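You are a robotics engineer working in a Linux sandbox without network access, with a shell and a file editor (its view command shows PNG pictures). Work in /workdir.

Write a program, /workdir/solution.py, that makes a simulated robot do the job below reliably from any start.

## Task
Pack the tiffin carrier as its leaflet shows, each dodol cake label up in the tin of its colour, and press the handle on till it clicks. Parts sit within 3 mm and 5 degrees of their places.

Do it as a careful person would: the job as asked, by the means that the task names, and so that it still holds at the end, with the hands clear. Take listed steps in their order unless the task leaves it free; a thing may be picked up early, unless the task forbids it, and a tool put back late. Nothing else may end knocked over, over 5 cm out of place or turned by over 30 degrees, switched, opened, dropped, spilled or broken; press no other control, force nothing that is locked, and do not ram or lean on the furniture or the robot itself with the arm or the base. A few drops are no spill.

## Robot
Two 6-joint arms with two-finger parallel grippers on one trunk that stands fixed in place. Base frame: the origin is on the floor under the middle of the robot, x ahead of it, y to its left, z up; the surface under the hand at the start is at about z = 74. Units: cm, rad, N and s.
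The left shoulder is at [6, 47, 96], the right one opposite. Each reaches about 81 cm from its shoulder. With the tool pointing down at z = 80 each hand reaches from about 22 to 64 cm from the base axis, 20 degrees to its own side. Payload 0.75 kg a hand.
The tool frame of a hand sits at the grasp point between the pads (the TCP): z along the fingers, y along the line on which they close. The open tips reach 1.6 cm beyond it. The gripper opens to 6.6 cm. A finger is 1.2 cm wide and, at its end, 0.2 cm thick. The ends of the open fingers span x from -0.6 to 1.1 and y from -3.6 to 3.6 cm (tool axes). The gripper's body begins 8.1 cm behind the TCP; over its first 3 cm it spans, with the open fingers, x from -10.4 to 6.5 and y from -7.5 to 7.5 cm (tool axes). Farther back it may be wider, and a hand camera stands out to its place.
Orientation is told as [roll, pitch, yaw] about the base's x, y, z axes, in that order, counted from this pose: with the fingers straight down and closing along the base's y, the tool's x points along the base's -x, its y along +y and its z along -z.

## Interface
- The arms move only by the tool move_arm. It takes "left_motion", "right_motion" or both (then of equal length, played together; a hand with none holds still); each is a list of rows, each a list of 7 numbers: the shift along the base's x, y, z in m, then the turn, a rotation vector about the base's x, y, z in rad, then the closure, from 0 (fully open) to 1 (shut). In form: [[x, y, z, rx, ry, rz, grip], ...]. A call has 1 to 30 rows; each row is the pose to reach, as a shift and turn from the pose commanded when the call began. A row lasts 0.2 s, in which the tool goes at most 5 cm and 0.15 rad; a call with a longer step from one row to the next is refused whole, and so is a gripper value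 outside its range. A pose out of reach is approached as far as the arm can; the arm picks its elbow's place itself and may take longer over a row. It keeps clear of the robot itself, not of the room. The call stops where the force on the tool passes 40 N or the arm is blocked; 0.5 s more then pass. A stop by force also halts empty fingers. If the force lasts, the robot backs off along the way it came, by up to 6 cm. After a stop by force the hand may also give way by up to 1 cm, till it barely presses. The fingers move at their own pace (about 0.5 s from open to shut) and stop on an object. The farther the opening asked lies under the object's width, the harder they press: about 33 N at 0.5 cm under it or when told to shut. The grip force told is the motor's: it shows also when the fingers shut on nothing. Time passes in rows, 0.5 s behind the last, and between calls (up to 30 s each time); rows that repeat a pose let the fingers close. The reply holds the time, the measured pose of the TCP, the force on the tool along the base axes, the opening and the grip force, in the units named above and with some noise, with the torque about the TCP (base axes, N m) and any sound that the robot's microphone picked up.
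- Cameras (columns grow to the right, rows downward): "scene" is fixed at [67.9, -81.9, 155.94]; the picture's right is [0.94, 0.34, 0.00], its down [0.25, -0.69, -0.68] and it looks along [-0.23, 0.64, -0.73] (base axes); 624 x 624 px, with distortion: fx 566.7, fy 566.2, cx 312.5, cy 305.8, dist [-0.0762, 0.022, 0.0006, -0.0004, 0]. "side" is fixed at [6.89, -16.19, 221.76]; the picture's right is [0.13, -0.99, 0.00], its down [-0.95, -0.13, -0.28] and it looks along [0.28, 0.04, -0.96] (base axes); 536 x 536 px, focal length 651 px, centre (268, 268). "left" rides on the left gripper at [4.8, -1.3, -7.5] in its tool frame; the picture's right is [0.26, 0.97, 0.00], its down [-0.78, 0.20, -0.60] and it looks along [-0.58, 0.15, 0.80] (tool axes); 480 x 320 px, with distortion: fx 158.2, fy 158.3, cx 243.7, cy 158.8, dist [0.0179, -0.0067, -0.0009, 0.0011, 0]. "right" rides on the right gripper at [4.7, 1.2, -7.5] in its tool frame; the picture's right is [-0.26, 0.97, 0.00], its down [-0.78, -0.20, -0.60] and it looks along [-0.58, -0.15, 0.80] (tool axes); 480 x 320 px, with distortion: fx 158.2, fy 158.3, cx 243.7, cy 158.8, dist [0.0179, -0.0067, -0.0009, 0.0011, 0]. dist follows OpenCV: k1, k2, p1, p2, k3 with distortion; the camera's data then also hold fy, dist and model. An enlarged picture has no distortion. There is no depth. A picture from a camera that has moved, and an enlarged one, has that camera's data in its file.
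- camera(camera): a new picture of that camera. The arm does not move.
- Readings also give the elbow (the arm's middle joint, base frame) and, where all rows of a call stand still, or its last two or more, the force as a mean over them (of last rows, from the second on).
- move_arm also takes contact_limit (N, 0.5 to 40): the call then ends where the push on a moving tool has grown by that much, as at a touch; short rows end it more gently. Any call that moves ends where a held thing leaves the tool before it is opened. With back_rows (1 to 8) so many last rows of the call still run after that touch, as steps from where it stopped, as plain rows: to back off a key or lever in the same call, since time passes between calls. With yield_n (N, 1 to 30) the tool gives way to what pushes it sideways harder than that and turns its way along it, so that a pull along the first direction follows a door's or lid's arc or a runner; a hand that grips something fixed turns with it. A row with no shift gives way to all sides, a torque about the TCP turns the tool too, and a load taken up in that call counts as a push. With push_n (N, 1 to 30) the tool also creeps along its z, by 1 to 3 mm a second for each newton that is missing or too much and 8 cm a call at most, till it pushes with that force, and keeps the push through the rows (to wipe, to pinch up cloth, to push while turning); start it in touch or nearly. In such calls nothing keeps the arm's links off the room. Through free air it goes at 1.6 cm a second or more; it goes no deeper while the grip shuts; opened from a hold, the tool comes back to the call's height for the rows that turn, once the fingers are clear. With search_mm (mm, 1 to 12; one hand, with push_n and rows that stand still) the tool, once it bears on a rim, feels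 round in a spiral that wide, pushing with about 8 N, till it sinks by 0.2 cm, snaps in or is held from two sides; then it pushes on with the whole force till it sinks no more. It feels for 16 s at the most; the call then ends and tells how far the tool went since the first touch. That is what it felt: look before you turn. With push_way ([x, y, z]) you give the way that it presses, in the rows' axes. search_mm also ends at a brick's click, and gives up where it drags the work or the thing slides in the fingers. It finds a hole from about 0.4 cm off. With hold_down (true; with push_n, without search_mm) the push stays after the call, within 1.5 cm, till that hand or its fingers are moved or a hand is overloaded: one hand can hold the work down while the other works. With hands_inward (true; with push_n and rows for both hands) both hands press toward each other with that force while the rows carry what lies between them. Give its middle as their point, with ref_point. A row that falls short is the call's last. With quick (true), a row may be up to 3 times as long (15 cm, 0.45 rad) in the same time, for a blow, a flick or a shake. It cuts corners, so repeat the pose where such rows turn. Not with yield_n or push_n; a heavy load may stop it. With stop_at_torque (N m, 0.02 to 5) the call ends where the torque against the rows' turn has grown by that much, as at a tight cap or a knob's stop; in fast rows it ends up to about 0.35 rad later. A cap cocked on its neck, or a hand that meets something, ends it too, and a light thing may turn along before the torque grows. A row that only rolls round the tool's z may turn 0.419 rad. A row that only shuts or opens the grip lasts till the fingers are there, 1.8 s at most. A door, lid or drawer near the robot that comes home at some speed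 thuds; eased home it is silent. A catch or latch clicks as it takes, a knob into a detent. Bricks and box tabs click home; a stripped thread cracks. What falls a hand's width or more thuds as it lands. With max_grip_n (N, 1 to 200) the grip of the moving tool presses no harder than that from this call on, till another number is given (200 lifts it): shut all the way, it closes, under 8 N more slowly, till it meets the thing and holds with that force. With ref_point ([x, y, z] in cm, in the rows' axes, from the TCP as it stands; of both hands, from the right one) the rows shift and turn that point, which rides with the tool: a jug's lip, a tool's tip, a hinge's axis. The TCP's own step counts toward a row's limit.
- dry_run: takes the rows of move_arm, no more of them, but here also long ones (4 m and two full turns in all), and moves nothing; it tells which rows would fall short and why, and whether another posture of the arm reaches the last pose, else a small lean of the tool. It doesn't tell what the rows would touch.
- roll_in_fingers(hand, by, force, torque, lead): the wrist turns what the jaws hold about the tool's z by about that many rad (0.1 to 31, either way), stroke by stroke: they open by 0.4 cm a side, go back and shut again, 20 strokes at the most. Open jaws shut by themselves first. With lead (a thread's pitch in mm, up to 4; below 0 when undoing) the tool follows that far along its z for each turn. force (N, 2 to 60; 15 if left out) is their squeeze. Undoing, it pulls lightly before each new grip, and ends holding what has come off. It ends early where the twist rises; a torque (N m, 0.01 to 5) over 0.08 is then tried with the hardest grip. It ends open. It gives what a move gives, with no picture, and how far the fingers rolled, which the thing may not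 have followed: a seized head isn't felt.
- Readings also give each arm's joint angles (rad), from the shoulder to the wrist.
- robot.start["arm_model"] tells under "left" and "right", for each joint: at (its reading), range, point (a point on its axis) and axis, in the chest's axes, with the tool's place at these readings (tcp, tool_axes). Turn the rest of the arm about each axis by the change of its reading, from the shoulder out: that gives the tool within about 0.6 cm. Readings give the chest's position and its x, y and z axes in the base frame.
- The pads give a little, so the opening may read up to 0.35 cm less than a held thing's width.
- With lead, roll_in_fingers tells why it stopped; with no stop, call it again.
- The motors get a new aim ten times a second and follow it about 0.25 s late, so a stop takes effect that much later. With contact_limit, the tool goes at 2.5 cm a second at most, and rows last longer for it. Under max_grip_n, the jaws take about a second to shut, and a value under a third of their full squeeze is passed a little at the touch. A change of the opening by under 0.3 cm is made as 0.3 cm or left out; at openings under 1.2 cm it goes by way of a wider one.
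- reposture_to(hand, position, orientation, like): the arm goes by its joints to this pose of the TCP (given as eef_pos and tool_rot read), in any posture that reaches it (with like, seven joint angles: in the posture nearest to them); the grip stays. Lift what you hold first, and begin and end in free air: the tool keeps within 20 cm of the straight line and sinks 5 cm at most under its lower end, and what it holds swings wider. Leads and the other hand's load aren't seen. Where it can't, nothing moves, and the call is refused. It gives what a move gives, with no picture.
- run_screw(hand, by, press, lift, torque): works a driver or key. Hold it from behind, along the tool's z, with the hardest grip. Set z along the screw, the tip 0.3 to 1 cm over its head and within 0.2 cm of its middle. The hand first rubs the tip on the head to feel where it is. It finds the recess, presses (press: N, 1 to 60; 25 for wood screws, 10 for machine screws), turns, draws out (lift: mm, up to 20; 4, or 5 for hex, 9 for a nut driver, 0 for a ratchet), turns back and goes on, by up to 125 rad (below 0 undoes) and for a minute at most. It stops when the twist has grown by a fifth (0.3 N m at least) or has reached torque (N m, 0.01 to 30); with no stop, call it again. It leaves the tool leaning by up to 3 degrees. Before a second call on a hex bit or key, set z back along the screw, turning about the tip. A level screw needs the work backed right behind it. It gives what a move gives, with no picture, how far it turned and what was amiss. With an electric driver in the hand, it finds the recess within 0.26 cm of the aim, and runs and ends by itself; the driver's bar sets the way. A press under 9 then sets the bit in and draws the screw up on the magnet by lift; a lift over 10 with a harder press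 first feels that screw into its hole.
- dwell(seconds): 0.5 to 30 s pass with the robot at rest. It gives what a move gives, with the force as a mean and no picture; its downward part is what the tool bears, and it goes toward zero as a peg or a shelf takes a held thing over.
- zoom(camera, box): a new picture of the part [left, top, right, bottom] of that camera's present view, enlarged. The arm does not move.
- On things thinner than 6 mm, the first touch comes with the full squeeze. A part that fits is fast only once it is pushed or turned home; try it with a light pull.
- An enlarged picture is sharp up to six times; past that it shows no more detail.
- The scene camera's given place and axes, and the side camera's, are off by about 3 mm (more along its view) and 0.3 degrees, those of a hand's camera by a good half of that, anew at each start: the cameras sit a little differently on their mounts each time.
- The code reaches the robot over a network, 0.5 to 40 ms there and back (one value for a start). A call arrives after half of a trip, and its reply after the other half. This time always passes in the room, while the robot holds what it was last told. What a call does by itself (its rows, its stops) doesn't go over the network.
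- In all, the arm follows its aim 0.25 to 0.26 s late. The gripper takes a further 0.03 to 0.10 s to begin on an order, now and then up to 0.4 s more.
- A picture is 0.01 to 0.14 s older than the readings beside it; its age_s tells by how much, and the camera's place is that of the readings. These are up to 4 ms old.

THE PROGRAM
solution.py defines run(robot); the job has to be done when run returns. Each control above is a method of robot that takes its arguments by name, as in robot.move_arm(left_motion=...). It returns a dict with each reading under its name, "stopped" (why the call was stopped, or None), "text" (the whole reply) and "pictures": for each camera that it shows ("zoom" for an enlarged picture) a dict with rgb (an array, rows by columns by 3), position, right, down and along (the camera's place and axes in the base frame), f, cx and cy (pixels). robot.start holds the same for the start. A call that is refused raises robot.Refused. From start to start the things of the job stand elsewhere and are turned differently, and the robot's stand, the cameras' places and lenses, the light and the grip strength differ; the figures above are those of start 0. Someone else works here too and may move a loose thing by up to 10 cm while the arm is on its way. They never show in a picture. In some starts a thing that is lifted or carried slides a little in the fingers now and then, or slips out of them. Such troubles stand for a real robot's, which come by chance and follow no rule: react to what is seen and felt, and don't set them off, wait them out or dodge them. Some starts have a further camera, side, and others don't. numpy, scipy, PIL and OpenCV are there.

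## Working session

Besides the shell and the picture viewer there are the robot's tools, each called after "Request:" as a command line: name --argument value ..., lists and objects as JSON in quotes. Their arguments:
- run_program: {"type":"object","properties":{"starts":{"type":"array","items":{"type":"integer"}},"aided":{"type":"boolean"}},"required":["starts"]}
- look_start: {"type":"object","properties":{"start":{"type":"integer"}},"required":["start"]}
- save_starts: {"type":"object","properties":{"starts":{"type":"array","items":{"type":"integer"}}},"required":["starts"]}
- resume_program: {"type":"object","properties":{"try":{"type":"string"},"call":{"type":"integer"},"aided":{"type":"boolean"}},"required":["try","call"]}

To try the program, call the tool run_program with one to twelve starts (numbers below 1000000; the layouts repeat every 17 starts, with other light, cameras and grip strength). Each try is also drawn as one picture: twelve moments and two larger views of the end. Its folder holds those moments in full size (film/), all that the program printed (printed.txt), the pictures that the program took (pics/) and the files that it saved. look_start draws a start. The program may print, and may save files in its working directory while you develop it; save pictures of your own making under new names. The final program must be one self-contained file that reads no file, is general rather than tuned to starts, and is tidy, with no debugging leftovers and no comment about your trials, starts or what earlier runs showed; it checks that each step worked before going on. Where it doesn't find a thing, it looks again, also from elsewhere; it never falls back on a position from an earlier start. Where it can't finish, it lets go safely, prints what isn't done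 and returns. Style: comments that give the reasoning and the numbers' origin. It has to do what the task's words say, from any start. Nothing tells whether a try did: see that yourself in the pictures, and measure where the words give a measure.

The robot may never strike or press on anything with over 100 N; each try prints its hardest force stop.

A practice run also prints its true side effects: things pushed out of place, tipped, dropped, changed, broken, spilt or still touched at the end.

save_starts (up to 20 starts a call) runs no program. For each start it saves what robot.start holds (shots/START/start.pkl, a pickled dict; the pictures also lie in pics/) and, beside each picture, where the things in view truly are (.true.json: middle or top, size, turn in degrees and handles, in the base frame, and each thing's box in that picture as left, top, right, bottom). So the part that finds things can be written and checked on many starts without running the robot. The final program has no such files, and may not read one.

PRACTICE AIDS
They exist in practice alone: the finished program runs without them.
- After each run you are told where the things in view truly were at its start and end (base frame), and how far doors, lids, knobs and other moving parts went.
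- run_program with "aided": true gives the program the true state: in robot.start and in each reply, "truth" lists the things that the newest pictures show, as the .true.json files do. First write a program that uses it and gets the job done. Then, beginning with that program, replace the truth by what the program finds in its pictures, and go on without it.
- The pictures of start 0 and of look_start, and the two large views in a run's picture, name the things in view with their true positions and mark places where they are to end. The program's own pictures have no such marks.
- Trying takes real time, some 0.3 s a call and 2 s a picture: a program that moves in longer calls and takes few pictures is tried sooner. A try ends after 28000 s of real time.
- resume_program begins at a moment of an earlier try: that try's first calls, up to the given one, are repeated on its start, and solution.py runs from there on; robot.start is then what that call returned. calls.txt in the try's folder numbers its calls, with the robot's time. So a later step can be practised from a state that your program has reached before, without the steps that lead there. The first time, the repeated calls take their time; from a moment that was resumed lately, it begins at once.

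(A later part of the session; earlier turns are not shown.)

```bash
cd /workdir; cat src/80_work* src/85_pack*
```

```text
# ----------------------------------------------------------------------------
# Moving parts about the table
# ----------------------------------------------------------------------------

LIFT = 3.5  # a part is lifted and lowered straight over this height


class Mover(Cell):
    def __init__(self, robot):
        super().__init__(robot)
        self.taken = None  # the grasp of the latest pick, and where the part lay

    def obstacles(self, arm):
        return np.vstack([arm.other.points] + [part.points for part in self.parts.values() if part is not arm.load])

    def room(self, arm, T, points):
        """The least room round the hand, its load and the forearm at T."""
        outline, gap = moved(T, arm.shape.hull.vertices), arm_gap(arm, arm.shape, T, points)
        if arm.load:
            hull = arm.load.shape.hull
            outline = np.vstack([outline, moved(T @ arm.hold, hull.vertices)])
            gap = min(gap, hull.distance(moved(inverse(T @ arm.hold), points)).min())
        if self.area is not None:  # what lies beyond is unknown rather than in the way
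            gap = min(gap, max(3 - self.beyond(outline).max(), 1.5))
        return min(gap, outline[:, 2].min() - TABLE - BOARD[2] + 1, platform_gap(outline))

    def travel(self, arm, goal):
        """Go to goal by the shortest of some routes that keeps 3.5 cm off everything, or comes nearest to that.

        A route rises and draws in toward the shoulder, swings round it, and goes out and down again.
        """
        def via(T, height, radius, aside):
            T = shifted(T, Z * max(height - T[2, 3], 0) + aside)
            inward = unit((arm.shoulder - T[:3, 3]) * [1, 1, 0])
            T = shifted(T, inward * max(arm.distance(T[:3, 3]) - radius, 0))
            return shifted(T, inward * 1.2 * max(arm.stretch(T) - STRETCH, 0))

        def route(height, radius, aside=np.zeros(6)):
            a, b = via(start, height, radius, aside[:3]), via(goal, height, radius, aside[3:])
            path = arm.line(a) + arm.sweep(b, start=a) + arm.line(goal, start=b)
            rooms = np.array([self.room(arm, T, points) for T in path])
            unreached = sum(not arm.reaches(T, STRETCH + 1.5, 0.02) for T in path)
            blocked = rooms.min() < min(ends, 1.0) - 0.5
            return blocked, ((3.5 - rooms).clip(0) ** 2).sum() + 3 * unreached + 0.05 * len(path), rooms.min(), path

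        start, points = arm.tool, self.obstacles(arm)
        ends = min(self.room(arm, T, points) for T in (start, goal))
        unsure = self.missing or any(part.lost for part in self.parts.values())  # then over the straps' height
        ways = list(itertools.product((98, 104) if unsure else (0, 85, 91, 98, 104), (99, 48, 38)))
        best = min((route(*way) for way in ways), key=lambda found: found[:2])
        if best[2] < min(ends, 2.5) - 0.3:  # tight, so detours to all sides are tried as well
            detours = (route(*way, 5 * draw) for way, draw in zip(itertools.cycle(ways), DRAWS[1:76]))
            best = min(best, *detours, key=lambda found: found[:2])
        #D dbg(f"  travel {arm.hand} n={len(best[3])} least={best[2]:.1f} ends={ends:.1f} top={max(T[2,3] for T in best[3]):.0f} to {goal[:3,3].round(1)}")
        if best[0]:
            raise Trouble(f"the {arm.hand} arm has no clear way")
        arm.follow(best[3])
        arm.recall(goal)

    def park(self):
        """Both hands go back beside the trunk, out of the fixed cameras' view."""
        for arm in self.arms:
            goal = pose(turn(Z * -0.9 * arm.side) @ DOWN, [11, 20 * arm.side, 104])
            if norm((arm.read - goal)[:3, 3]) > 3:
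                self.travel(arm, goal)
            if arm.closure and not arm.load:
                arm.grip(FULL_OPENING)

    def look_round(self):
        """Seek the missing parts with each hand's camera, from over the carrier's height."""
        for arm in self.arms:
            if self.missing:
                self.travel(arm, pose(turn(Z * -0.3 * arm.side) @ DOWN, [35, 22 * arm.side, 102]))
                if self.parts:  # the largest part in view tells where the camera truly is
                    known = self.parts.get("base") or min(self.parts.values(), key=lambda part: arm.distance(part.middle))
                    view = self.hand_view(arm, known.points, 4)
                    score, T = find(self.screened(view, known.points), known, 4.5)
                    if score > SEEN:
                        arm.learn(known.T @ inverse(T) @ view.T)
                middles = corners((36, 60), arm.side * np.array([-4, 20, 44]), [TABLE])
                self.search([(self.hand_view(arm, middle[None], 18, SURE), middle, 14) for middle in middles])
                self.park()
        if self.parts:
            self.mark_area()
        #D dbg_parts(self, "look round")

    def sight(self, arm, part, reach, spin):
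        """Look at a lying part from over it; that tells where the tool truly is."""
        view = self.screened(self.hand_view(arm, part.points, reach), part.points)
        score, T = find(view, part, reach + 0.5, 0.08, spin)
        #D dbg(f"  sight {part.name} {score:.2f} d={fmt(difference(part.T,T))}")
        if score < SEEN + 0.05 or norm((T - part.T)[:3, 3]) > reach + 1:
            self.misses.append((part.kind, part.middle))
            part.lost = True
            raise Trouble(f"the {arm.hand} hand's camera does not show the {part.name} where it was")
        turned = spin_between(part.T, T) * part.keyed
        if abs(turned) > 6 * DEG:  # more than the tool is ever off
            part.T = spun(part.T, turned)
        view.T = part.T @ inverse(T) @ view.T
        part.prior, part.doubt, part.sighted = part.T, part.doubts(0.6, 2 * DEG), True
        part.doubt[2:5] = (0.05, 0.3 * DEG, 0.3 * DEG) if part.level else (0.3, 3 * DEG, 3 * DEG)
        adjust([view], [part], 0.15, 4)
        arm.learn(view.T)
        #D dbg(f"     err={fmt(arm.error)} {vs(part)}")
        if abs(turned) > 15 * DEG:
            raise Trouble(f"the {part.name} is turned otherwise than the survey showed")

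    def shut_on(self, arm, part, grasp):
        """The last 2.2 cm along the fingers, which are then shut."""
        arm.settle(backed(part.T @ grasp.approach, 2.2), 0.15, 3)
        arm.go(part.T @ grasp.approach, 1.0)
        #D dbg(f"  at grasp d={fmt(difference(part.T@grasp.approach,arm.tool))}")
        arm.grip(0, part.sizes.force)
        #D dbg(f"  opening {arm.opening} force {self.robot.log[-1][2][arm.hand+'_finger_force']}")
        if not grasp.width[0] < arm.opening < grasp.width[1]:
            raise Trouble(f"the fingers shut to {arm.opening} cm, so not on the {part.name}")

    def grasp(self, arm, part, grasp):
        """Come in along the fingers, looking twice, and shut them on the part."""
        self.travel(arm, backed(part.T @ grasp.approach, HOVER))
        arm.grip(FULL_OPENING)
        for distance, reach, spin in ((HOVER, 3.0, math.pi / 2), (4.0, 1.0, 0)):
            arm.settle(backed(part.T @ grasp.approach, distance), 0.3, 2)
            self.sight(arm, part, reach, spin)
        arm.grip(part.sizes.opening)
        self.shut_on(arm, part, grasp)

    def pick(self, arm, part, grasp):
        self.grasp(arm, part, grasp)
        self.taken = grasp, part.T
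        arm.load, arm.hold, part.level = part, inverse(grasp.held), False
        arm.go(shifted(arm.tool, LIFT * Z), 1.0)
        if not self.check_hold(arm):
            raise Trouble(f"the {part.name} does not show in the fingers")

    def check_hold(self, arm):
        """See by the hand's own camera how the part lies in the fingers; False if it doesn't show there."""
        part, view = arm.load, self.hand_view(arm, arm.load.points, 1.5)
        score, T = find(view, part, 1.5, 0.1)
        if score < SEEN + 0.15:  # it may have swung in the fingers
            score, T = max((score, T), seek(view, part, part.doubts(0.4, 0.25), 2.5, 200), key=lambda fit: fit[0])
        #D dbg(f"  hold {part.name} {score:.2f} d={fmt(difference(part.T,T))} {vs(part)}")
        if score > SEEN:
            part.T, arm.hold = T, inverse(view.T) @ T
        return score > SEEN

    def tool_for(self, arm, grasp, goal):
        """The tool's pose that brings its load to goal. A cake that hangs a little
        askew is left so, with its lowest edge at goal: it settles when it is let go."""
        if arm.load.kind != "cake":
            return goal @ inverse(arm.hold)
        R, bottom = (goal @ grasp.held)[:3, :3], -CAKE_HEIGHT * Z
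        dip = CAKE_RADIUS * norm(np.cross(R @ arm.hold[:3, 2], goal[:3, 2]))
        return pose(R, moved(goal, bottom) + dip * Z - R @ moved(arm.hold, bottom))

    def put(self, arm, grasp, goal):
        part = arm.load
        self.travel(arm, shifted(self.tool_for(arm, grasp, goal), LIFT * Z))
        self.check_hold(arm)
        tool = self.tool_for(arm, grasp, goal)
        arm.settle(shifted(tool, 1.5 * Z), 0.2, 3)
        # The tool's height is known to a few millimetres, and the arm gives 1 mm for each newton.
        arm.go(shifted(tool, Z * (0.1 if part.kind == "cake" else -0.25)), 0.5)
        #D dbg(f"  put d={fmt(difference(tool,arm.tool))}")
        arm.load, part.T = None, goal
        arm.grip(part.sizes.opening)
        arm.go(backed(arm.tool, 6), 1.5)


# ----------------------------------------------------------------------------
# Packing the carrier
# ----------------------------------------------------------------------------

STILL = doubts(0.03, 0.03, 0.001, 0.001)  # of a camera that has not moved since its last picture
# The pushes tried on the handle, up to just under the 40 N at which a call is stopped.
PUSHES = (12, 16, 20, 25, 30, 36)


def standing(T):
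    """The carrier's pose with any tipping taken out: a push on its straps rocks it on its foot."""
    return upright(moved(T, -TIN_HEIGHT * Z) + TIN_HEIGHT * Z, yaw_of(T))


def gates(part):
    """The heights over its seat at which a part is looked at, and how far off it may be there."""
    tips, top = STRAP_TOP - SEATS[part.name], entry_height(part)
    if part.kind == "cake":  # the fingers clear the tin's wall by 2 mm; nothing but the arm centres a cake
        rim = -FLOOR + 1
        above = np.linspace(top, rim, 1 + math.ceil((top - rim) / 6))[:-1]
        return [(h, 0.3) for h in above] + [(rim, 0.16), (1.2, 0.2), (0.25, 0.1)]
    if part.kind == "lid":  # its skirt has 1.6 mm of play in the rim
        return [(top, 0.3), (2.2, 0.16), (SKIRT + 0.3, 0.1)]
    if part.kind == "handle":
        return [(top, 0.25), (tips + 0.4, 0.11)]
    # The wall clears the straps by 6 mm, and a lug's funnel takes in a tip that is 2.5 mm off.
    tips -= LUG_BOTTOM
    threaded = np.linspace(tips - 1.4, 1.0, 1 + math.ceil((tips - 2.4) / 3.5))
    return [(top, 0.25), (tips + 1.6, 0.2), (tips + 0.4, 0.12)] + [(h, 0.3) for h in threaded]


def threaded(part, height):
    """Whether, at this height over its seat, a tin's lugs are on the straps."""
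    return part.kind == "tin" and SEATS[part.name] + height + LUG_BOTTOM < STRAP_TOP


def misfit(part, goal):
    """How far part lies beside goal and over it, and by what angle it is tilted. A cake is judged by its foot."""
    keys = np.outer([0] if part.round else [-STRAP, STRAP], X) - Z * CAKE_HEIGHT * (part.kind == "cake")
    off, tilt = moved(part.T, keys) - moved(goal, keys), tilt_of(inverse(goal) @ part.T)
    dip = CAKE_RADIUS * math.sin(tilt) * (part.kind == "cake")
    return norm(off[:, :2], axis=1).max(), off[:, 2].mean() - dip, tilt


def offness(part, goal):
    """One measure of a held part's misfit, in cm; its height and tilt matter less than its place."""
    beside, over, tilt = misfit(part, goal)
    return max(beside, abs(over) / 2.5, 3 * tilt * (part.kind != "cake"))


def seated(part, goal):
    """The task allows 3 mm and 5 degrees, and the pictures tell about 1 mm and 1 degree. A cake
    that lies flat must be well inside that; the other parts centre themselves if they lie flat."""
    beside, over, tilt = misfit(part, goal)
    if part.kind == "cake":
        return beside < 0.22 and tilt < 8 * DEG
    return beside < 0.35 and abs(over) < 0.35 and tilt < 3.5 * DEG


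class Packer(Mover):
    def __init__(self, robot):
        super().__init__(robot)
        self.site = None
        self.entered = False  # the part that is due may be in the carrier
        self.faults = []  # what had to be left amiss

    @property
    def due(self):
        return list(SEATS)[len(self.packed)]

    def place(self, seat, height=0):
        """Height over seat, which is told in the carrier's axes."""
        return shifted(standing(self.carrier.T) @ seat, Z * height)

    def observer_pose(self):
        """Where the left hand's camera sees both straps side by side, from 20 to 30 cm off."""
        left, axis = self.left, self.carrier.T[:3, 3]
        towards = bearing(left.shoulder - axis)
        towards += wrap(yaw_of(self.carrier.T) + math.pi / 2 - towards, math.pi)
        sight, poses, costs = unit([-0.33, 0.1, 0.94]), [], []  # it looks past the fingers that way
        for distance, height, aside in itertools.product((23, 26, 29, 33, 38), (107, 103),
                                                         (0, -15, 15, -30, 30, -50, 50)):
            eye = axis * [1, 1, 0] + distance * heading(towards + aside * DEG) + height * Z
            look = unit(axis + 11 * Z - eye)
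            for roll in np.arange(0, 360, 20) * DEG:
                R = turn(look * roll) @ swing(sight, look)
                poses.append(pose(R, eye - R @ left.mount[:3, 3]))
                costs.append(0.06 * distance - 0.02 * height + abs(aside) / 100)
        points = self.obstacles(left)
        for k, in by_cost(left.effort(np.array(poses)) + costs, len(poses)):
            if left.reaches(poses[k]) and self.room(left, poses[k], points) > 2.9:
                return poses[k]
        raise Trouble("the left hand's camera cannot get a view of the carrier")

    def guesses(self, far, near, part, steady):
        """Poses of the right tool and the part, pieced together from what each view shows by itself."""
        reach = 1.0 if steady else 2.0
        hold = inverse(near.T) @ find(near, part, reach)[1]
        aside = find(far, part, reach)[1][:3, 3]
        # The tool placed by the part as the left hand sees it, or by the carrier as the right one does.
        by_part = shifted(near.T, aside - (near.T @ hold)[:3, 3])
        tool = self.carrier.T @ inverse(find(near, self.carrier, reach, 0.025 if steady else 0.04)[1]) @ near.T
        found = [(T, T @ hold) for T in (by_part, tool)]
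        # Or by both: the part slid along the right hand's line of sight, and all swung about the top rim's
        # middle, which hardly changes that hand's picture, till the part is on the left hand's line of sight.
        hub = moved(self.carrier.T, Z * PITCH * sum(name.endswith("tin") for name in self.packed))
        lines = (tool @ near.mount)[:3, 3], (tool @ hold)[:3, 3], far.camera[:3, 3], aside
< truncated 43 characters >e), (crossing(*lines), crossing(*lines[2:], *lines[:2]))):
            R = swing(here - hub, there - hub)
            about = pose(R, hub - R @ hub)
            found.append((about @ tool, about @ pose((tool @ hold)[:3, :3], here)))
        return found

    def watch(self, part, first=False):
        """Fit the carrier, the part and both tools to a picture from each hand, and give these views."""
        left, right, carrier, reach = self.left, self.right, self.carrier, 3.5 if first else 1.0
        both = np.vstack([carrier.points, part.points])
        far = self.screened(self.hand_view(left, both, reach, TOOL_DOUBT if first else STILL), both)
        top = both[norm(both - part.T[:3, 3], axis=1) < 9]
        steady = right.load and not first
        near = self.screened(self.hand_view(right, top, 1.5, TOOL_DOUBT / (2 if steady else 1)), top)
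        far.screens.append((right.shape, near, 0.2))
        seen = find(far, carrier, reach, 0.04, math.pi / 2 * first)[1]
        if first and abs(spin_between(carrier.T, seen)) > 6 * DEG:  # more than the tool is ever off
            carrier.T = spun(carrier.T, spin_between(carrier.T, seen))
        carrier.prior, carrier.doubt = standing(carrier.T), doubts(0.3, 0.05, 0.5 * DEG, 2 * DEG)
        part.prior, part.doubt = part.T, part.doubts(0.6, 4 * DEG)
        free = far, near, carrier, part

        def fitted(poses):
            for item, T in zip(free, poses):
                item.T = T
            adjust([far, near], [carrier, part], 0.25)
            return [match(view, body) for view in (far, near) for body in (carrier, part)], [k.T for k in free]

        # Edges are only caught from 2 mm off, so fresh starts are tried beside what was expected.
        starts = [[item.T for item in free]]
        if first:
            far.T = carrier.T @ inverse(seen) @ far.T
        else:
            carrier.T = seen
        starts += [[far.T, tool, carrier.T, T] for tool, T in self.guesses(far, near, part, steady)]
        fits = [fitted(poses) for poses in starts]
        scores, poses = max(fits, key=lambda fit: sum(fit[0]) + 0.02 * (fit is fits[0]))
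        #D dbg_watch(free, poses, scores, fits)
        for body, score in ((carrier, max(scores[0], scores[2]) + 0.05), (part, max(scores[1], scores[3]))):
            if score < SEEN:
                carrier.T, part.T = starts[0][2:]
                raise Trouble(f"the hands' cameras lost sight of the {body.name}")
        for item, T in zip(free, poses):
            item.T = T
        left.learn(far.T)
        right.learn(near.T)
        right.hold, carrier.sighted = inverse(near.T) @ part.T, True
        return far, near

    def come_over(self, part, tool):
        """Bring the right tool to a pose over the carrier, and the left one to where it can watch."""
        self.travel(self.right, tool)
        self.entered = True
        self.travel(self.left, self.observer_pose())
        return self.watch(part, first=True)

    def withdraw(self):
        """Take the right tool, with what it may hold, straight out from between the straps."""
        arm = self.right
        low = np.vstack([moved(arm.tool, arm.shape.hull.vertices), *([arm.load.points] if arm.load else [])])
        rise = self.carrier.T[2, 3] + STRAP_TOP + 2 - low[:, 2].min()
        if arm.tool[2, 2] > -0.7 and not arm.load:  # a level tool is drawn back instead
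            arm.go(backed(arm.tool, 5), 1.5)
        elif rise > 0.5:
            arm.go(shifted(arm.tool, rise * Z), 1.5)

    def let_go(self, arm):
        """After trouble: set a load back where it came from, or open the fingers and back away."""
        if not arm.load:
            if arm.closure == 1:  # inside a tin there is room for little more than a cake's width
                arm.grip(arm.opening + 0.5 if arm.opening > 5 else min(arm.opening + 2.5, 4.5))
            if arm.closure or arm.tool[2, 3] < TABLE + 10:
                arm.go(backed(arm.tool, 3), 1.5)
        if arm is self.right and self.entered:
            self.withdraw()
        if arm.load:
            self.entered = False
            self.put(arm, *self.taken)

    def check_grasp(self, grasp):
        """A part that has shifted much in the fingers leaves them no room in the carrier. Each failure
        so far widens the limits by a third, lest a part that always hangs askew is never tried."""
        part, hold = self.right.load, self.right.hold
        slid = norm(moved(inverse(hold), PAD * Z) - moved(grasp.held, PAD * Z))
        swung = tilt_of(grasp.held @ hold) if part.round else norm(rotvec((grasp.held @ hold)[:3, :3]))
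        most = (0.7, 9 * DEG) if part.kind == "cake" else (1.3, 15 * DEG)
        slack = 1 + sum(name == part.name for name, _, _ in self.failures) / 3
        #D dbg(f"  grasp slid {slid:.2f} swung {swung/DEG:.0f}")
        if slid > most[0] * slack or swung > most[1] * slack:
            raise Trouble(f"the {part.name} has shifted in the fingers")

    def lower(self, part, grasp, seat, stops):
        """Lower the held part to its seat, correcting by sight at each of stops; let go and look."""
        arm, k, tries = self.right, 0, 0
        for _ in range(len(stops) + 20):
            height, tolerance = stops[k]
            # Against the straps, correcting by the readings would only wind the arm up.
            for _ in range(1 if threaded(part, height) else 8):
                arm.go(self.tool_for(arm, grasp, self.place(seat, height)), 1.0)
                if offness(part, self.place(seat, height)) < 0.7 * tolerance:
                    break
            self.watch(part)
            _, over, tilt = misfit(part, self.place(seat, height))
            #D dbg(f"  gate {k} h={height:.1f} {_:.2f} {over:.2f} t{tilt/DEG:.1f} c{tilt_of(self.carrier.T)/DEG:.1f}")
            if threaded(part, height) and (over > 0.7 or tilt > 7 * DEG):  # caught on a strap
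                k, tries = max(k - 1, 0), 0
            elif offness(part, self.place(seat, height)) < tolerance * (1 + tries / 4):
                k, tries = k + 1, 0
            else:
                tries += 1
            if k == len(stops):
                break
        else:
            raise Trouble(f"the {part.name} does not line up with the carrier")
        if part.kind != "cake":  # a further move would put a cake 1 mm off again; it is let go where it is
            arm.go(self.tool_for(arm, grasp, self.place(seat, 0 if part.kind == "handle" else -0.2)), 0.4)
        #D dbg(f"  down {np.round(misfit(part,self.place(seat)),2)}")
        arm.load, part.T = None, self.place(seat)
        arm.grip(arm.opening + 0.55 if part.kind == "cake" else part.sizes.opening)
        arm.go(backed(arm.tool, 2), 0.7)
        self.withdraw()
        self.watch(part)
        #D dbg(f"  released {np.round(misfit(part,self.place(seat)),2)} {true_misfit(part)}")

    def reseat(self, part, grasp, seat):
        """Take a part that lies badly in the carrier once more, and lower it anew."""
        arm = self.right
        if part.round:  # its turn is unknown, and the tool's must be the one that passes the straps
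            part.T = spun(part.T, spin_between(part.T, self.place(seat)))
        arm.grip(2 * CAKE_RADIUS + 0.7 if part.kind == "cake" else part.sizes.opening)
        arm.settle(backed(self.place(seat) @ grasp.held, 4.5), 0.2)
        self.watch(part)
        #D dbg(f"NOTE reseat {np.round(misfit(part,self.place(seat)),2)} {true_misfit(part)}")
        beside, over, tilt = misfit(part, self.place(seat))
        # Round a cake that lies farther off there is no room for the fingers.
        if not seated(part, self.place(seat)) and (part.kind != "cake" or (beside < 0.7 and tilt < 8 * DEG)):
            self.shut_on(arm, part, grasp)
            arm.load, arm.hold = part, inverse(grasp.held)
            stops = gates(part)
            above = [k for k, (height, _) in enumerate(stops) if height > over + 0.5]
            arm.go(shifted(arm.tool, 0.7 * Z), 0.5)
            self.watch(part)
            self.lower(part, grasp, seat, stops[max(above, default=0):])
        self.withdraw()

    def press(self, handle):
        """Take the perched handle from above and push, harder each time, till it clicks."""
        arm = self.right
        options = [grasp_at(GRIP_HEIGHT * Z, tool_axes(roll), (1.4, 2.1), 0) for roll in (0, 180)]
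        grasp = min(options, key=lambda option: arm.effort(handle.T @ option.held))
        self.grasp(arm, handle, grasp)
        for force in PUSHES:
            clicked = arm.clicks > 0  # one push more follows the click, in case only one end took
            arm.follow([arm.tool], 10, push_n=force)
            #D dbg(f"  press {force} {arm.clicks} z={arm.read[2,3]:.2f} o={arm.opening} {true_misfit(handle)}")
            if clicked:
                break
        arm.follow([arm.tool], 10, push_n=2)  # opened under load, the tool would jump down
        arm.grip(handle.sizes.opening)
        arm.go(backed(arm.tool, 7), 1.5)
        self.watch(handle)
        if not arm.clicks:
            raise Trouble("the handle has not clicked")

    def finish(self, part, grasp, seat):
        """See to it that a part which lies in the carrier is on its seat."""
        locked = part.kind == "handle" and self.right.clicks
        for _ in range(3):
            if not (locked or seated(part, self.place(seat))):
                self.reseat(part, grasp, seat)
        if part.kind == "handle" and not locked:
            self.press(part)
        beside, over, tilt = misfit(part, self.place(seat))
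        #D dbg(f"DONE {part.name} {np.round([beside,over,tilt/DEG],2)} {true_misfit(part)}")
        if max(beside, abs(over)) > 0.4 or tilt > 6 * DEG:  # the task's limits and what the pictures are unsure of
            self.faults.append(f"the {part.name} lies {10 * beside:.0f} mm beside and {10 * over:.0f} mm over"
                               f" its place, tilted by {tilt / DEG:.0f} degrees")
        del self.parts[part.name]
        self.packed, self.entered = (*self.packed, part.name), False
        self.carrier.shape = carrier_shape(self.packed)
        print(f"Packed the {part.name}.")

    def pack(self, part, grasp, seat):
        arm, seat = self.right, inverse(standing(self.carrier.T)) @ seat
        self.pick(arm, part, grasp)
        self.check_grasp(grasp)
        self.come_over(part, self.tool_for(arm, grasp, self.place(seat, entry_height(part))))
        self.check_grasp(grasp)
        arm.clicks = 0
        self.lower(part, grasp, seat, gates(part))
        self.finish(part, grasp, seat)

    def look_inside(self):
        """The part that is due was let go, or slipped, over the carrier: if it is in there, go on from that."""
        part, planner = Part(self.due, np.eye(4)), Planner(self)
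        grasp = min(grasps(part.kind, True), key=lambda grasp: planner.seat(part, grasp)[0])
        cost, part.T = planner.seat(part, grasp)
        seat, views = inverse(standing(self.carrier.T)) @ part.T, ()
        self.parts[part.name] = part
        if np.isfinite(cost):
            with contextlib.suppress(Trouble):
                views = self.come_over(part, backed(part.T @ grasp.held, max(entry_height(part), 7)))
        if not any(part.kind == "handle" or name_of(view, part) == part.name for view in views):
            self.entered, part.lost = False, True
            raise Trouble(f"the {part.name} does not show in the carrier")
        self.finish(part, grasp, seat)

    def choose_move(self):
        if self.site is None and not self.packed:
            self.site = Planner(self).choose_site()
        planner = Planner(self, self.site)
        move = planner.next_move() or planner.make_room()
        if not move:
            self.site = None
            raise Trouble(f"neither hand has a way to move the {self.due if planner.sited else 'base'}")
        return move

    def step(self, troubled):
        """Look at the table and do one move; after trouble, clear that up first."""
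        if troubled:
            self.let_go(self.right)
            self.let_go(self.left)
            if self.entered:
                self.look_inside()
                return
        self.park()
        self.survey()
        if self.missing:
            self.look_round()
        if "base" in self.missing:
            raise Trouble("no camera shows the base")
        if self.due in self.missing:
            self.entered = bool(self.packed) or Planner(self, self.site).sited
            raise Trouble(f"no camera shows the {self.due} on the table")
        # A picture of the one part tells its tilt far better than the survey, and the grasp follows from that.
        part = self.parts[self.choose_move().name]
        self.track(part, self.fixed_view("scene", part.points, 2.5))
        move = self.choose_move()
        part = self.parts[move.name]
        #D dbg(f"MOVE {move.name} {move.arm.hand} final={move.final} lean={math.acos(-(part.T@move.grasp.approach)[2,2])/DEG:.0f} level={part.level} {part.T[:3,3].round(1)} -> {move.goal[:3,3].round(1)} {vs(part)}")
        attempt = part.name, move.arm, part.T @ move.grasp.approach
        try:
            if move.final:
                self.pack(part, move.grasp, move.goal)
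            else:
                self.pick(move.arm, part, move.grasp)
                self.put(move.arm, move.grasp, move.goal)
        except Trouble:
            self.failures.append(attempt)
            raise

    def leave(self, troubled):
        """Put down whatever is still held, and take the hands away."""
        for arm in (self.right, self.left) if troubled else ():
            with contextlib.suppress(Trouble):
                self.let_go(arm)
            if arm.load:  # with no way back, it is lowered where it is till it touches something
                with contextlib.suppress(Trouble):
                    arm.go(shifted(arm.tool, Z * (TABLE - arm.load.points[:, 2].min())), 1.0, contact_limit=6)
                arm.load = None
                with contextlib.suppress(Trouble):
                    self.let_go(arm)
        try:
            self.park()
        except Trouble as trouble:
            self.faults.append(f"the hands are not parked, as {trouble}")


def run(robot):
    packer, troubled, idle = Packer(robot), False, 0
    # Bringing the base to its site may take several moves and setbacks; twenty without a part packed lead nowhere.
    while len(packer.packed) < len(SEATS) and idle < 20:
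        before = packer.packed
        try:
            packer.step(troubled)
            troubled = False
        except Trouble as trouble:
            #D dbg(f"TROUBLE {trouble}"); idle += 3
            print(f"Setback: {trouble}.")
            troubled = True
        idle = idle + 1 if packer.packed == before else 0
    packer.leave(troubled)
    for fault in packer.faults + [f"the {name} is not packed" for name in SEATS if name not in packer.packed]:
        print(f"Not done: {fault}.")
```

```bash
cd /workdir; cat src/30_shapes* src/35_parts*
```

```text
# ----------------------------------------------------------------------------
# Shapes of the parts and of the gripper (measured in enlarged pictures)
# ----------------------------------------------------------------------------

def corners(xs, ys, zs):
    return np.array([[x, y, z] for x in xs for y in ys for z in zs], float)


def circle(radius, z, count=16):
    return radius * heading(np.arange(count) * 2 * math.pi / count) + Z * z


class Solid:
    """A convex body, kept as its face planes."""

    def __init__(self, vertices):
        self.vertices = np.asarray(vertices, float)
        planes = np.unique(ConvexHull(self.vertices).equations.round(5), axis=0)
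        self.normals, self.offsets = planes[:, :3], planes[:, 3]

    def raised(self, height):
        return Solid(self.vertices + Z * height)

    def distance(self, points):
        """No more than the points' distance from the body; below zero inside it."""
        return (points @ self.normals.T + self.offsets).max(-1)

    def hides(self, points, eye, grow):
        outside = points @ self.normals.T + self.offsets - grow
        rate = (eye - points) @ self.normals.T
        t = -outside / np.where(np.abs(rate) < 1e-9, 1e-9, rate)
        return np.where(rate < 0, t, 0).max(1).clip(0) < np.where(rate >= 0, t, 1).min(1).clip(None, 1)


class Wall:
    """A thin upright tube with a floor: a tin."""

    def __init__(self, radius, low, high):
        self.radius, self.low, self.high = radius, low, high
        self.vertices = np.vstack([circle(radius, z, 32) for z in np.linspace(low, high, 3)])

    def raised(self, height):
        return Wall(self.radius, self.low + height, self.high + height)

    def hides(self, points, eye, grow):
        d = eye - points
        a = (d[:, :2] ** 2).sum(1) + 1e-9
        b = (d[:, :2] * points[:, :2]).sum(1) / a
        t = (self.low + 0.6 - points[:, 2]) / (d[:, 2] + 1e-9)  # 0.6: just over the rim of a tin below
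        hidden = (t > 0) & (t < 1) & (norm((points + t[:, None] * d)[:, :2], axis=1) < self.radius)
        square = b * b - ((points[:, :2] ** 2).sum(1) - (self.radius + max(grow, 0)) ** 2) / a
        for sign in (-1, 1):
            t = -b + sign * np.sqrt(square.clip(0))
            z = points[:, 2] + t * d[:, 2]
            hidden |= (square > 0) & (t > 0) & (t < 1) & (z > self.low - grow) & (z < self.high + grow)
        return hidden


class Shape:
    """The edges by which a part is recognised, and the bodies that hide things.

    An edge sample is a point, its tangent, the way to its lighter side (zero
    if either may be lighter), a direction from which alone it shows (zero if
    from any), and whether it tells the part's turn about its own axis.
    """

    def __init__(self):
        self.samples, self.barrels, self.solids = np.zeros((0, 13)), np.zeros((0, 8)), []

    def cloud(self):
        """Points on the shape, about 6 mm apart, to measure clearances to."""
        points = np.vstack([self.samples[:, :3], self.barrels[:, :3]] + [s.vertices for s in self.solids])
        return points[np.unique(np.round(points / 0.6), axis=0, return_index=True)[1]]

    def hull(self):
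        """A coarse convex body round the shape, to measure a carried part's clearances from."""
        ways = corners(*[(-1, 0, 1)] * 3)
        return Solid(self.cloud[np.unique((self.cloud @ ways.T).argmax(0))])

    def plain(self):
        """What of the shape looks the same at any turn about its axis."""
        shape = Shape()
        shape.samples, shape.barrels = self.samples[self.samples[:, 12] == 0], self.barrels
        shape.solids = [solid for solid in self.solids if isinstance(solid, Wall)]
        return shape

    def add(self, points, tangents, lighter=0, facing=0, keyed=False):
        blank = np.zeros_like(points)
        self.samples = np.vstack([self.samples, np.c_[points, blank + tangents, blank + lighter,
                                                      blank + facing, blank[:, 0] + keyed]])

    def line(self, a, b, gap=0.25, facing=0):
        a, b = np.array(a, float), np.array(b, float)
        count = max(1, round(norm(b - a) / gap))
        self.add(a + np.outer((np.arange(count) + 0.5) / count, b - a), unit(b - a), 0, facing, True)

    def loop(self, points, gap=0.25):
        for a, b in zip(points, np.roll(points, 1, 0)):
            self.line(a, b, gap)

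    def ring(self, radius, z, count, lighter=0, facing=0):
        """lighter: +1 outside, -1 inside; facing: +1 its near half only, -1 its far half."""
        out = circle(1, 0, count)
        self.add(out * radius + Z * z, np.cross(Z, out), lighter * out, facing * out)

    def box(self, xs, ys, zs, gap=0.25):
        c = corners(xs, ys, zs)
        for i in range(8):
            for bit in (1, 2, 4):
                if not i & bit:
                    self.line(c[i], c[i | bit], gap)
        self.solids.append(Solid(c))

    def barrel(self, a, b, radius, gap=0.4, end_radius=None):
        """A cylinder or slim cone from a to b, known by its two outlines."""
        a, b = np.array(a, float), np.array(b, float)
        count, growth = max(1, round(norm(b - a) / gap)), (end_radius or radius) - radius
        share = (np.arange(count)[:, None] + 0.5) / count
        rows = np.c_[a + share * (b - a), 0 * share + unit(b - a), radius + share * growth,
                     0 * share + growth / norm(b - a)]
        self.barrels = np.vstack([self.barrels, rows])

    def include(self, other, height):
        """Take in another shape, raised by height. It has some play, so its small keyed edges count less."""
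        kept = (other.samples[:, 12] == 0) | (np.arange(len(other.samples)) % 5 == 0)
        self.samples = np.vstack([self.samples, other.samples[kept] + height * np.eye(13)[2]])
        self.barrels = np.vstack([self.barrels, other.barrels + height * np.eye(8)[2]])
        self.solids += [solid.raised(height) for solid in other.solids]

    def edges(self, eye):
        """All samples as seen from eye (in the part's axes), and which of them show."""
        middle, axis, radius, flare = np.split(self.barrels, [3, 6, 7], 1)
        sight = np.cross(axis, np.cross(eye - middle, axis))
        lean = (radius / norm(sight, axis=1, keepdims=True)).clip(0, 1)
        outs = [lean * unit(sight) + side * np.sqrt(1 - lean ** 2) * np.cross(axis, unit(sight)) for side in (-1, 1)]
        s = np.vstack([self.samples] + [np.c_[middle + radius * out, axis + flare * out, np.zeros((len(out), 7))]
                                        for out in outs])
        return s, (((eye - s[:, :3]) * s[:, 9:12]).sum(1) >= 0) & ~self.hides(s[:, :3], eye, -0.02)

    def hides(self, points, eye, grow):
        hidden = np.zeros(len(points), bool)
        for solid in self.solids:
            hidden |= solid.hides(points, eye, grow)
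        return hidden

# A tin's axes: origin in the middle of its rim, z up, x through its lugs or straps.
RIM, WALL, TIN_HEIGHT, PITCH = 5.0, 4.86, 4.5, 4.0  # WALL: the middle of the wall
STRAP, STRAP_TOP, LUG_BOTTOM = 5.7, 15.4, -1.65
CAKE_RADIUS, CAKE_HEIGHT = 2.8, 2.6  # a cake's origin is the middle of its label
SKIRT, KNOB_TOP = 0.6, 2.2  # below and above the lid's origin, which sits in the rim's plane
GRIP_HEIGHT, GRIP_RADIUS = 4.0, 0.9  # the handle's origin is under the middle of its bar
BOARD = np.array([15.0, 12.5, 0.8])  # half its length, half its width, its thickness
TABLE = 74.0
FLOOR = -4.1  # of a tin, inside

# The leaflet's steps in their order, each with the height of the part's origin over the base's rim.
SEATS = {"green cake": FLOOR + CAKE_HEIGHT}
for level, colour in enumerate(("yellow", "red", "purple"), 1):
    SEATS[colour + " tin"] = level * PITCH
    SEATS[colour + " cake"] = level * PITCH + FLOOR + CAKE_HEIGHT
SEATS.update(lid=3 * PITCH, handle=STRAP_TOP - 1.2)


def bowl():
    """A tin without lugs: a dark rim, light inside."""
    shape = Shape()
    shape.ring(4.765, 0, 90, -1, 1)
    shape.ring(4.765, -0.16, 90, -1, -1)
    shape.ring(5.015, 0, 48, 1, -1)
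    shape.ring(5.015, -0.11, 48, 0, 1)
    shape.ring(4.94, -3.92, 36, 0, 1)
    shape.barrel([0, 0, -3.92], [0, 0, -0.3], 4.94)
    shape.solids.append(Wall(WALL, -TIN_HEIGHT, -0.05))
    return shape


def tin_shape():
    shape = bowl()
    for k in (-1, 1):
        shape.box([5.17 * k, 6.24 * k], [-1.025, 1.025], [LUG_BOTTOM, -0.64], 0.2)
        shape.loop(corners([5.48 * k, 5.925 * k], [-0.71, 0.71], [-0.64])[[0, 1, 3, 2]], 0.2)
    return shape


def base_shape():
    shape = bowl()
    for x in (-STRAP, STRAP):
        shape.box([x - 0.15, x + 0.15], [-0.6, 0.6], [-3.7, 14.8], 0.6)
        shape.loop([[x, -0.6, 14.8], [x, -0.25, STRAP_TOP], [x, 0.25, STRAP_TOP], [x, 0.6, 14.8]], 0.2)
    return shape


def cake_shape():
    shape = Shape()
    shape.ring(1.505, 0, 36, -1)  # the white label, and the coloured ring on it
    shape.ring(1.38, 0, 24, 1)
    shape.ring(1.27, 0, 24, -1)
    shape.ring(2.78, -0.46, 72, 0, -1)
    shape.ring(2.72, -CAKE_HEIGHT, 72, 0, 1)
    shape.barrel([0, 0, -2.4], [0, 0, -0.5], 2.78, 0.2)
    shape.solids.append(Solid(np.vstack([circle(2.7, -2.55), circle(2.7, -0.45), circle(2.45, 0)])))
    return shape


def lid_shape():
    shape = Shape()
    shape.ring(5.045, 0.24, 100, 0, -1)
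    shape.ring(5.045, 0, 100, 0, 1)
    shape.ring(4.62, -SKIRT, 72, 0, 1)
    shape.ring(1.085, 1.93, 36, 1, -1)  # the dark knob
    shape.ring(1.085, 0.71, 36, 1, 1)
    shape.barrel([0, 0, 0.75], [0, 0, 1.85], 1.085, 0.2)
    shape.solids.append(Solid(np.vstack([circle(5, 0.03), circle(5, 0.2), circle(1, 0.65)])))
    shape.solids.append(Solid(np.vstack([circle(4.6, -SKIRT), circle(4.6, 0)])))
    shape.solids.append(Solid(np.vstack([circle(1.03, 0.7), circle(1.03, 1.9)])))
    return shape


@functools.cache
def carrier_shape(packed):
    """The base with the parts named in packed; cakes lie too deep to tell anything."""
    shape = base_shape()
    for name in packed:
        if not name.endswith("cake"):
            shape.include(KINDS[name.split()[-1]].shape, SEATS[name])
    return shape


def handle_shape():
    shape = Shape()
    top = Z * GRIP_HEIGHT
    shape.box([-5.17, 5.17], [-1.0, 1.0], [0.02, 0.38], 0.5)
    shape.barrel(top - 2.5 * X, top + 2.5 * X, GRIP_RADIUS, 0.2)
    shape.solids.append(Solid(np.vstack([circle(r, x)[:, ::-1] + top for r, x in
                                         ((0.62, -3.55), (0.86, -2.5), (0.86, 2.5), (0.62, 3.55))])))
    for k in (-1, 1):
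        shape.box([5.17 * k, 6.24 * k], [-1.02, 1.02], [0, 1.47], 0.3)
        shape.barrel(top + 2.6 * k * X, top + 3.6 * k * X, GRIP_RADIUS, 0.2, 0.66)
        shape.loop(circle(0.66, 3.6 * k)[:, ::-1] + top)
        bend = [[k * (4.7 + math.sin(a)), 0, 3.0 + math.cos(a)] for a in np.linspace(0, math.pi / 2, 5)]
        rod = [top + 3.7 * k * X, *bend, [STRAP * k, 0, 1.6]]
        for a, b in zip(rod, rod[1:]):
            shape.barrel(a, b, 0.235)
    return shape


@functools.cache
def gripper_shape(opening, side):
    """The gripper's bodies in tool axes: two fingers, their rail, two cameras, the wrist."""
    shape, g = Shape(), opening / 2
    for k in (-1, 1):
        shape.solids.append(Solid(np.vstack([
            corners([-0.6, 0.65], [k * g, k * (g + 0.25)], [1.6]),
            corners([-2.05, 2.05], [k * (g + 0.3), k * (g + 2.2)], [-3.6]),
            corners([-2.65, 2.65], [k * (g + 0.6), k * (g + 2.7)], [-5.4, -6.2]),
            corners([-2.2, 1.7], [k * (g + 0.7), k * (g + 2.6)], [-8.1])])))
    for box in (([-3.2, 2.2], [-7.5, 7.5], [-9.9, -7.8]),
                ([3.6, 6.5], [-1.25 * side - 2.2, -1.25 * side + 2.2], [-9.6, -7.7]),
                ([-10.4, -6.5], [-2.2, 2.2], [-12.9, -8.9]),
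                ([-6.5, -4], [-1.3, 1.3], [-12.6, -11]),
                ([-4, 2.5], [-2.8, 2.8], [-22, -9.9])):
        shape.solids.append(Solid(corners(*box)))
    return shape


@functools.cache
def finger_shape(opening):
    """All that a hand's own camera sees of it."""
    shape = Shape()
    shape.solids = gripper_shape(opening, 1).solids[:2]
    return shape


def board_shape():
    shape = Shape()
    shape.loop(corners([-BOARD[0], BOARD[0]], [-BOARD[1], BOARD[1]], [0])[[0, 1, 3, 2]], 0.5)
    return shape


# rest: height of the origin over the surface it lies on. foot: radius of what touches that
# surface. span: half its width from above. opening: of the fingers on the way in. force: of the grip; a cake
# dents from 7 N on.
Kind = namedtuple("Kind", "shape rest foot span opening force")
KINDS = {
    "base": Kind(base_shape(), TIN_HEIGHT, 4.9, RIM, 2.8, 200),
    "tin": Kind(tin_shape(), TIN_HEIGHT, 4.9, RIM, 2.8, 200),
    "cake": Kind(cake_shape(), CAKE_HEIGHT, CAKE_RADIUS, CAKE_RADIUS, FULL_OPENING, 4.5),
    "lid": Kind(lid_shape(), SKIRT, 4.7, 5.1, 4.5, 200),
    "handle": Kind(handle_shape(), 1.0, 6.7, 3.0, 3.4, 200),
    "board": Kind(board_shape(), BOARD[2], 0, 0, 0, 0),
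}
```

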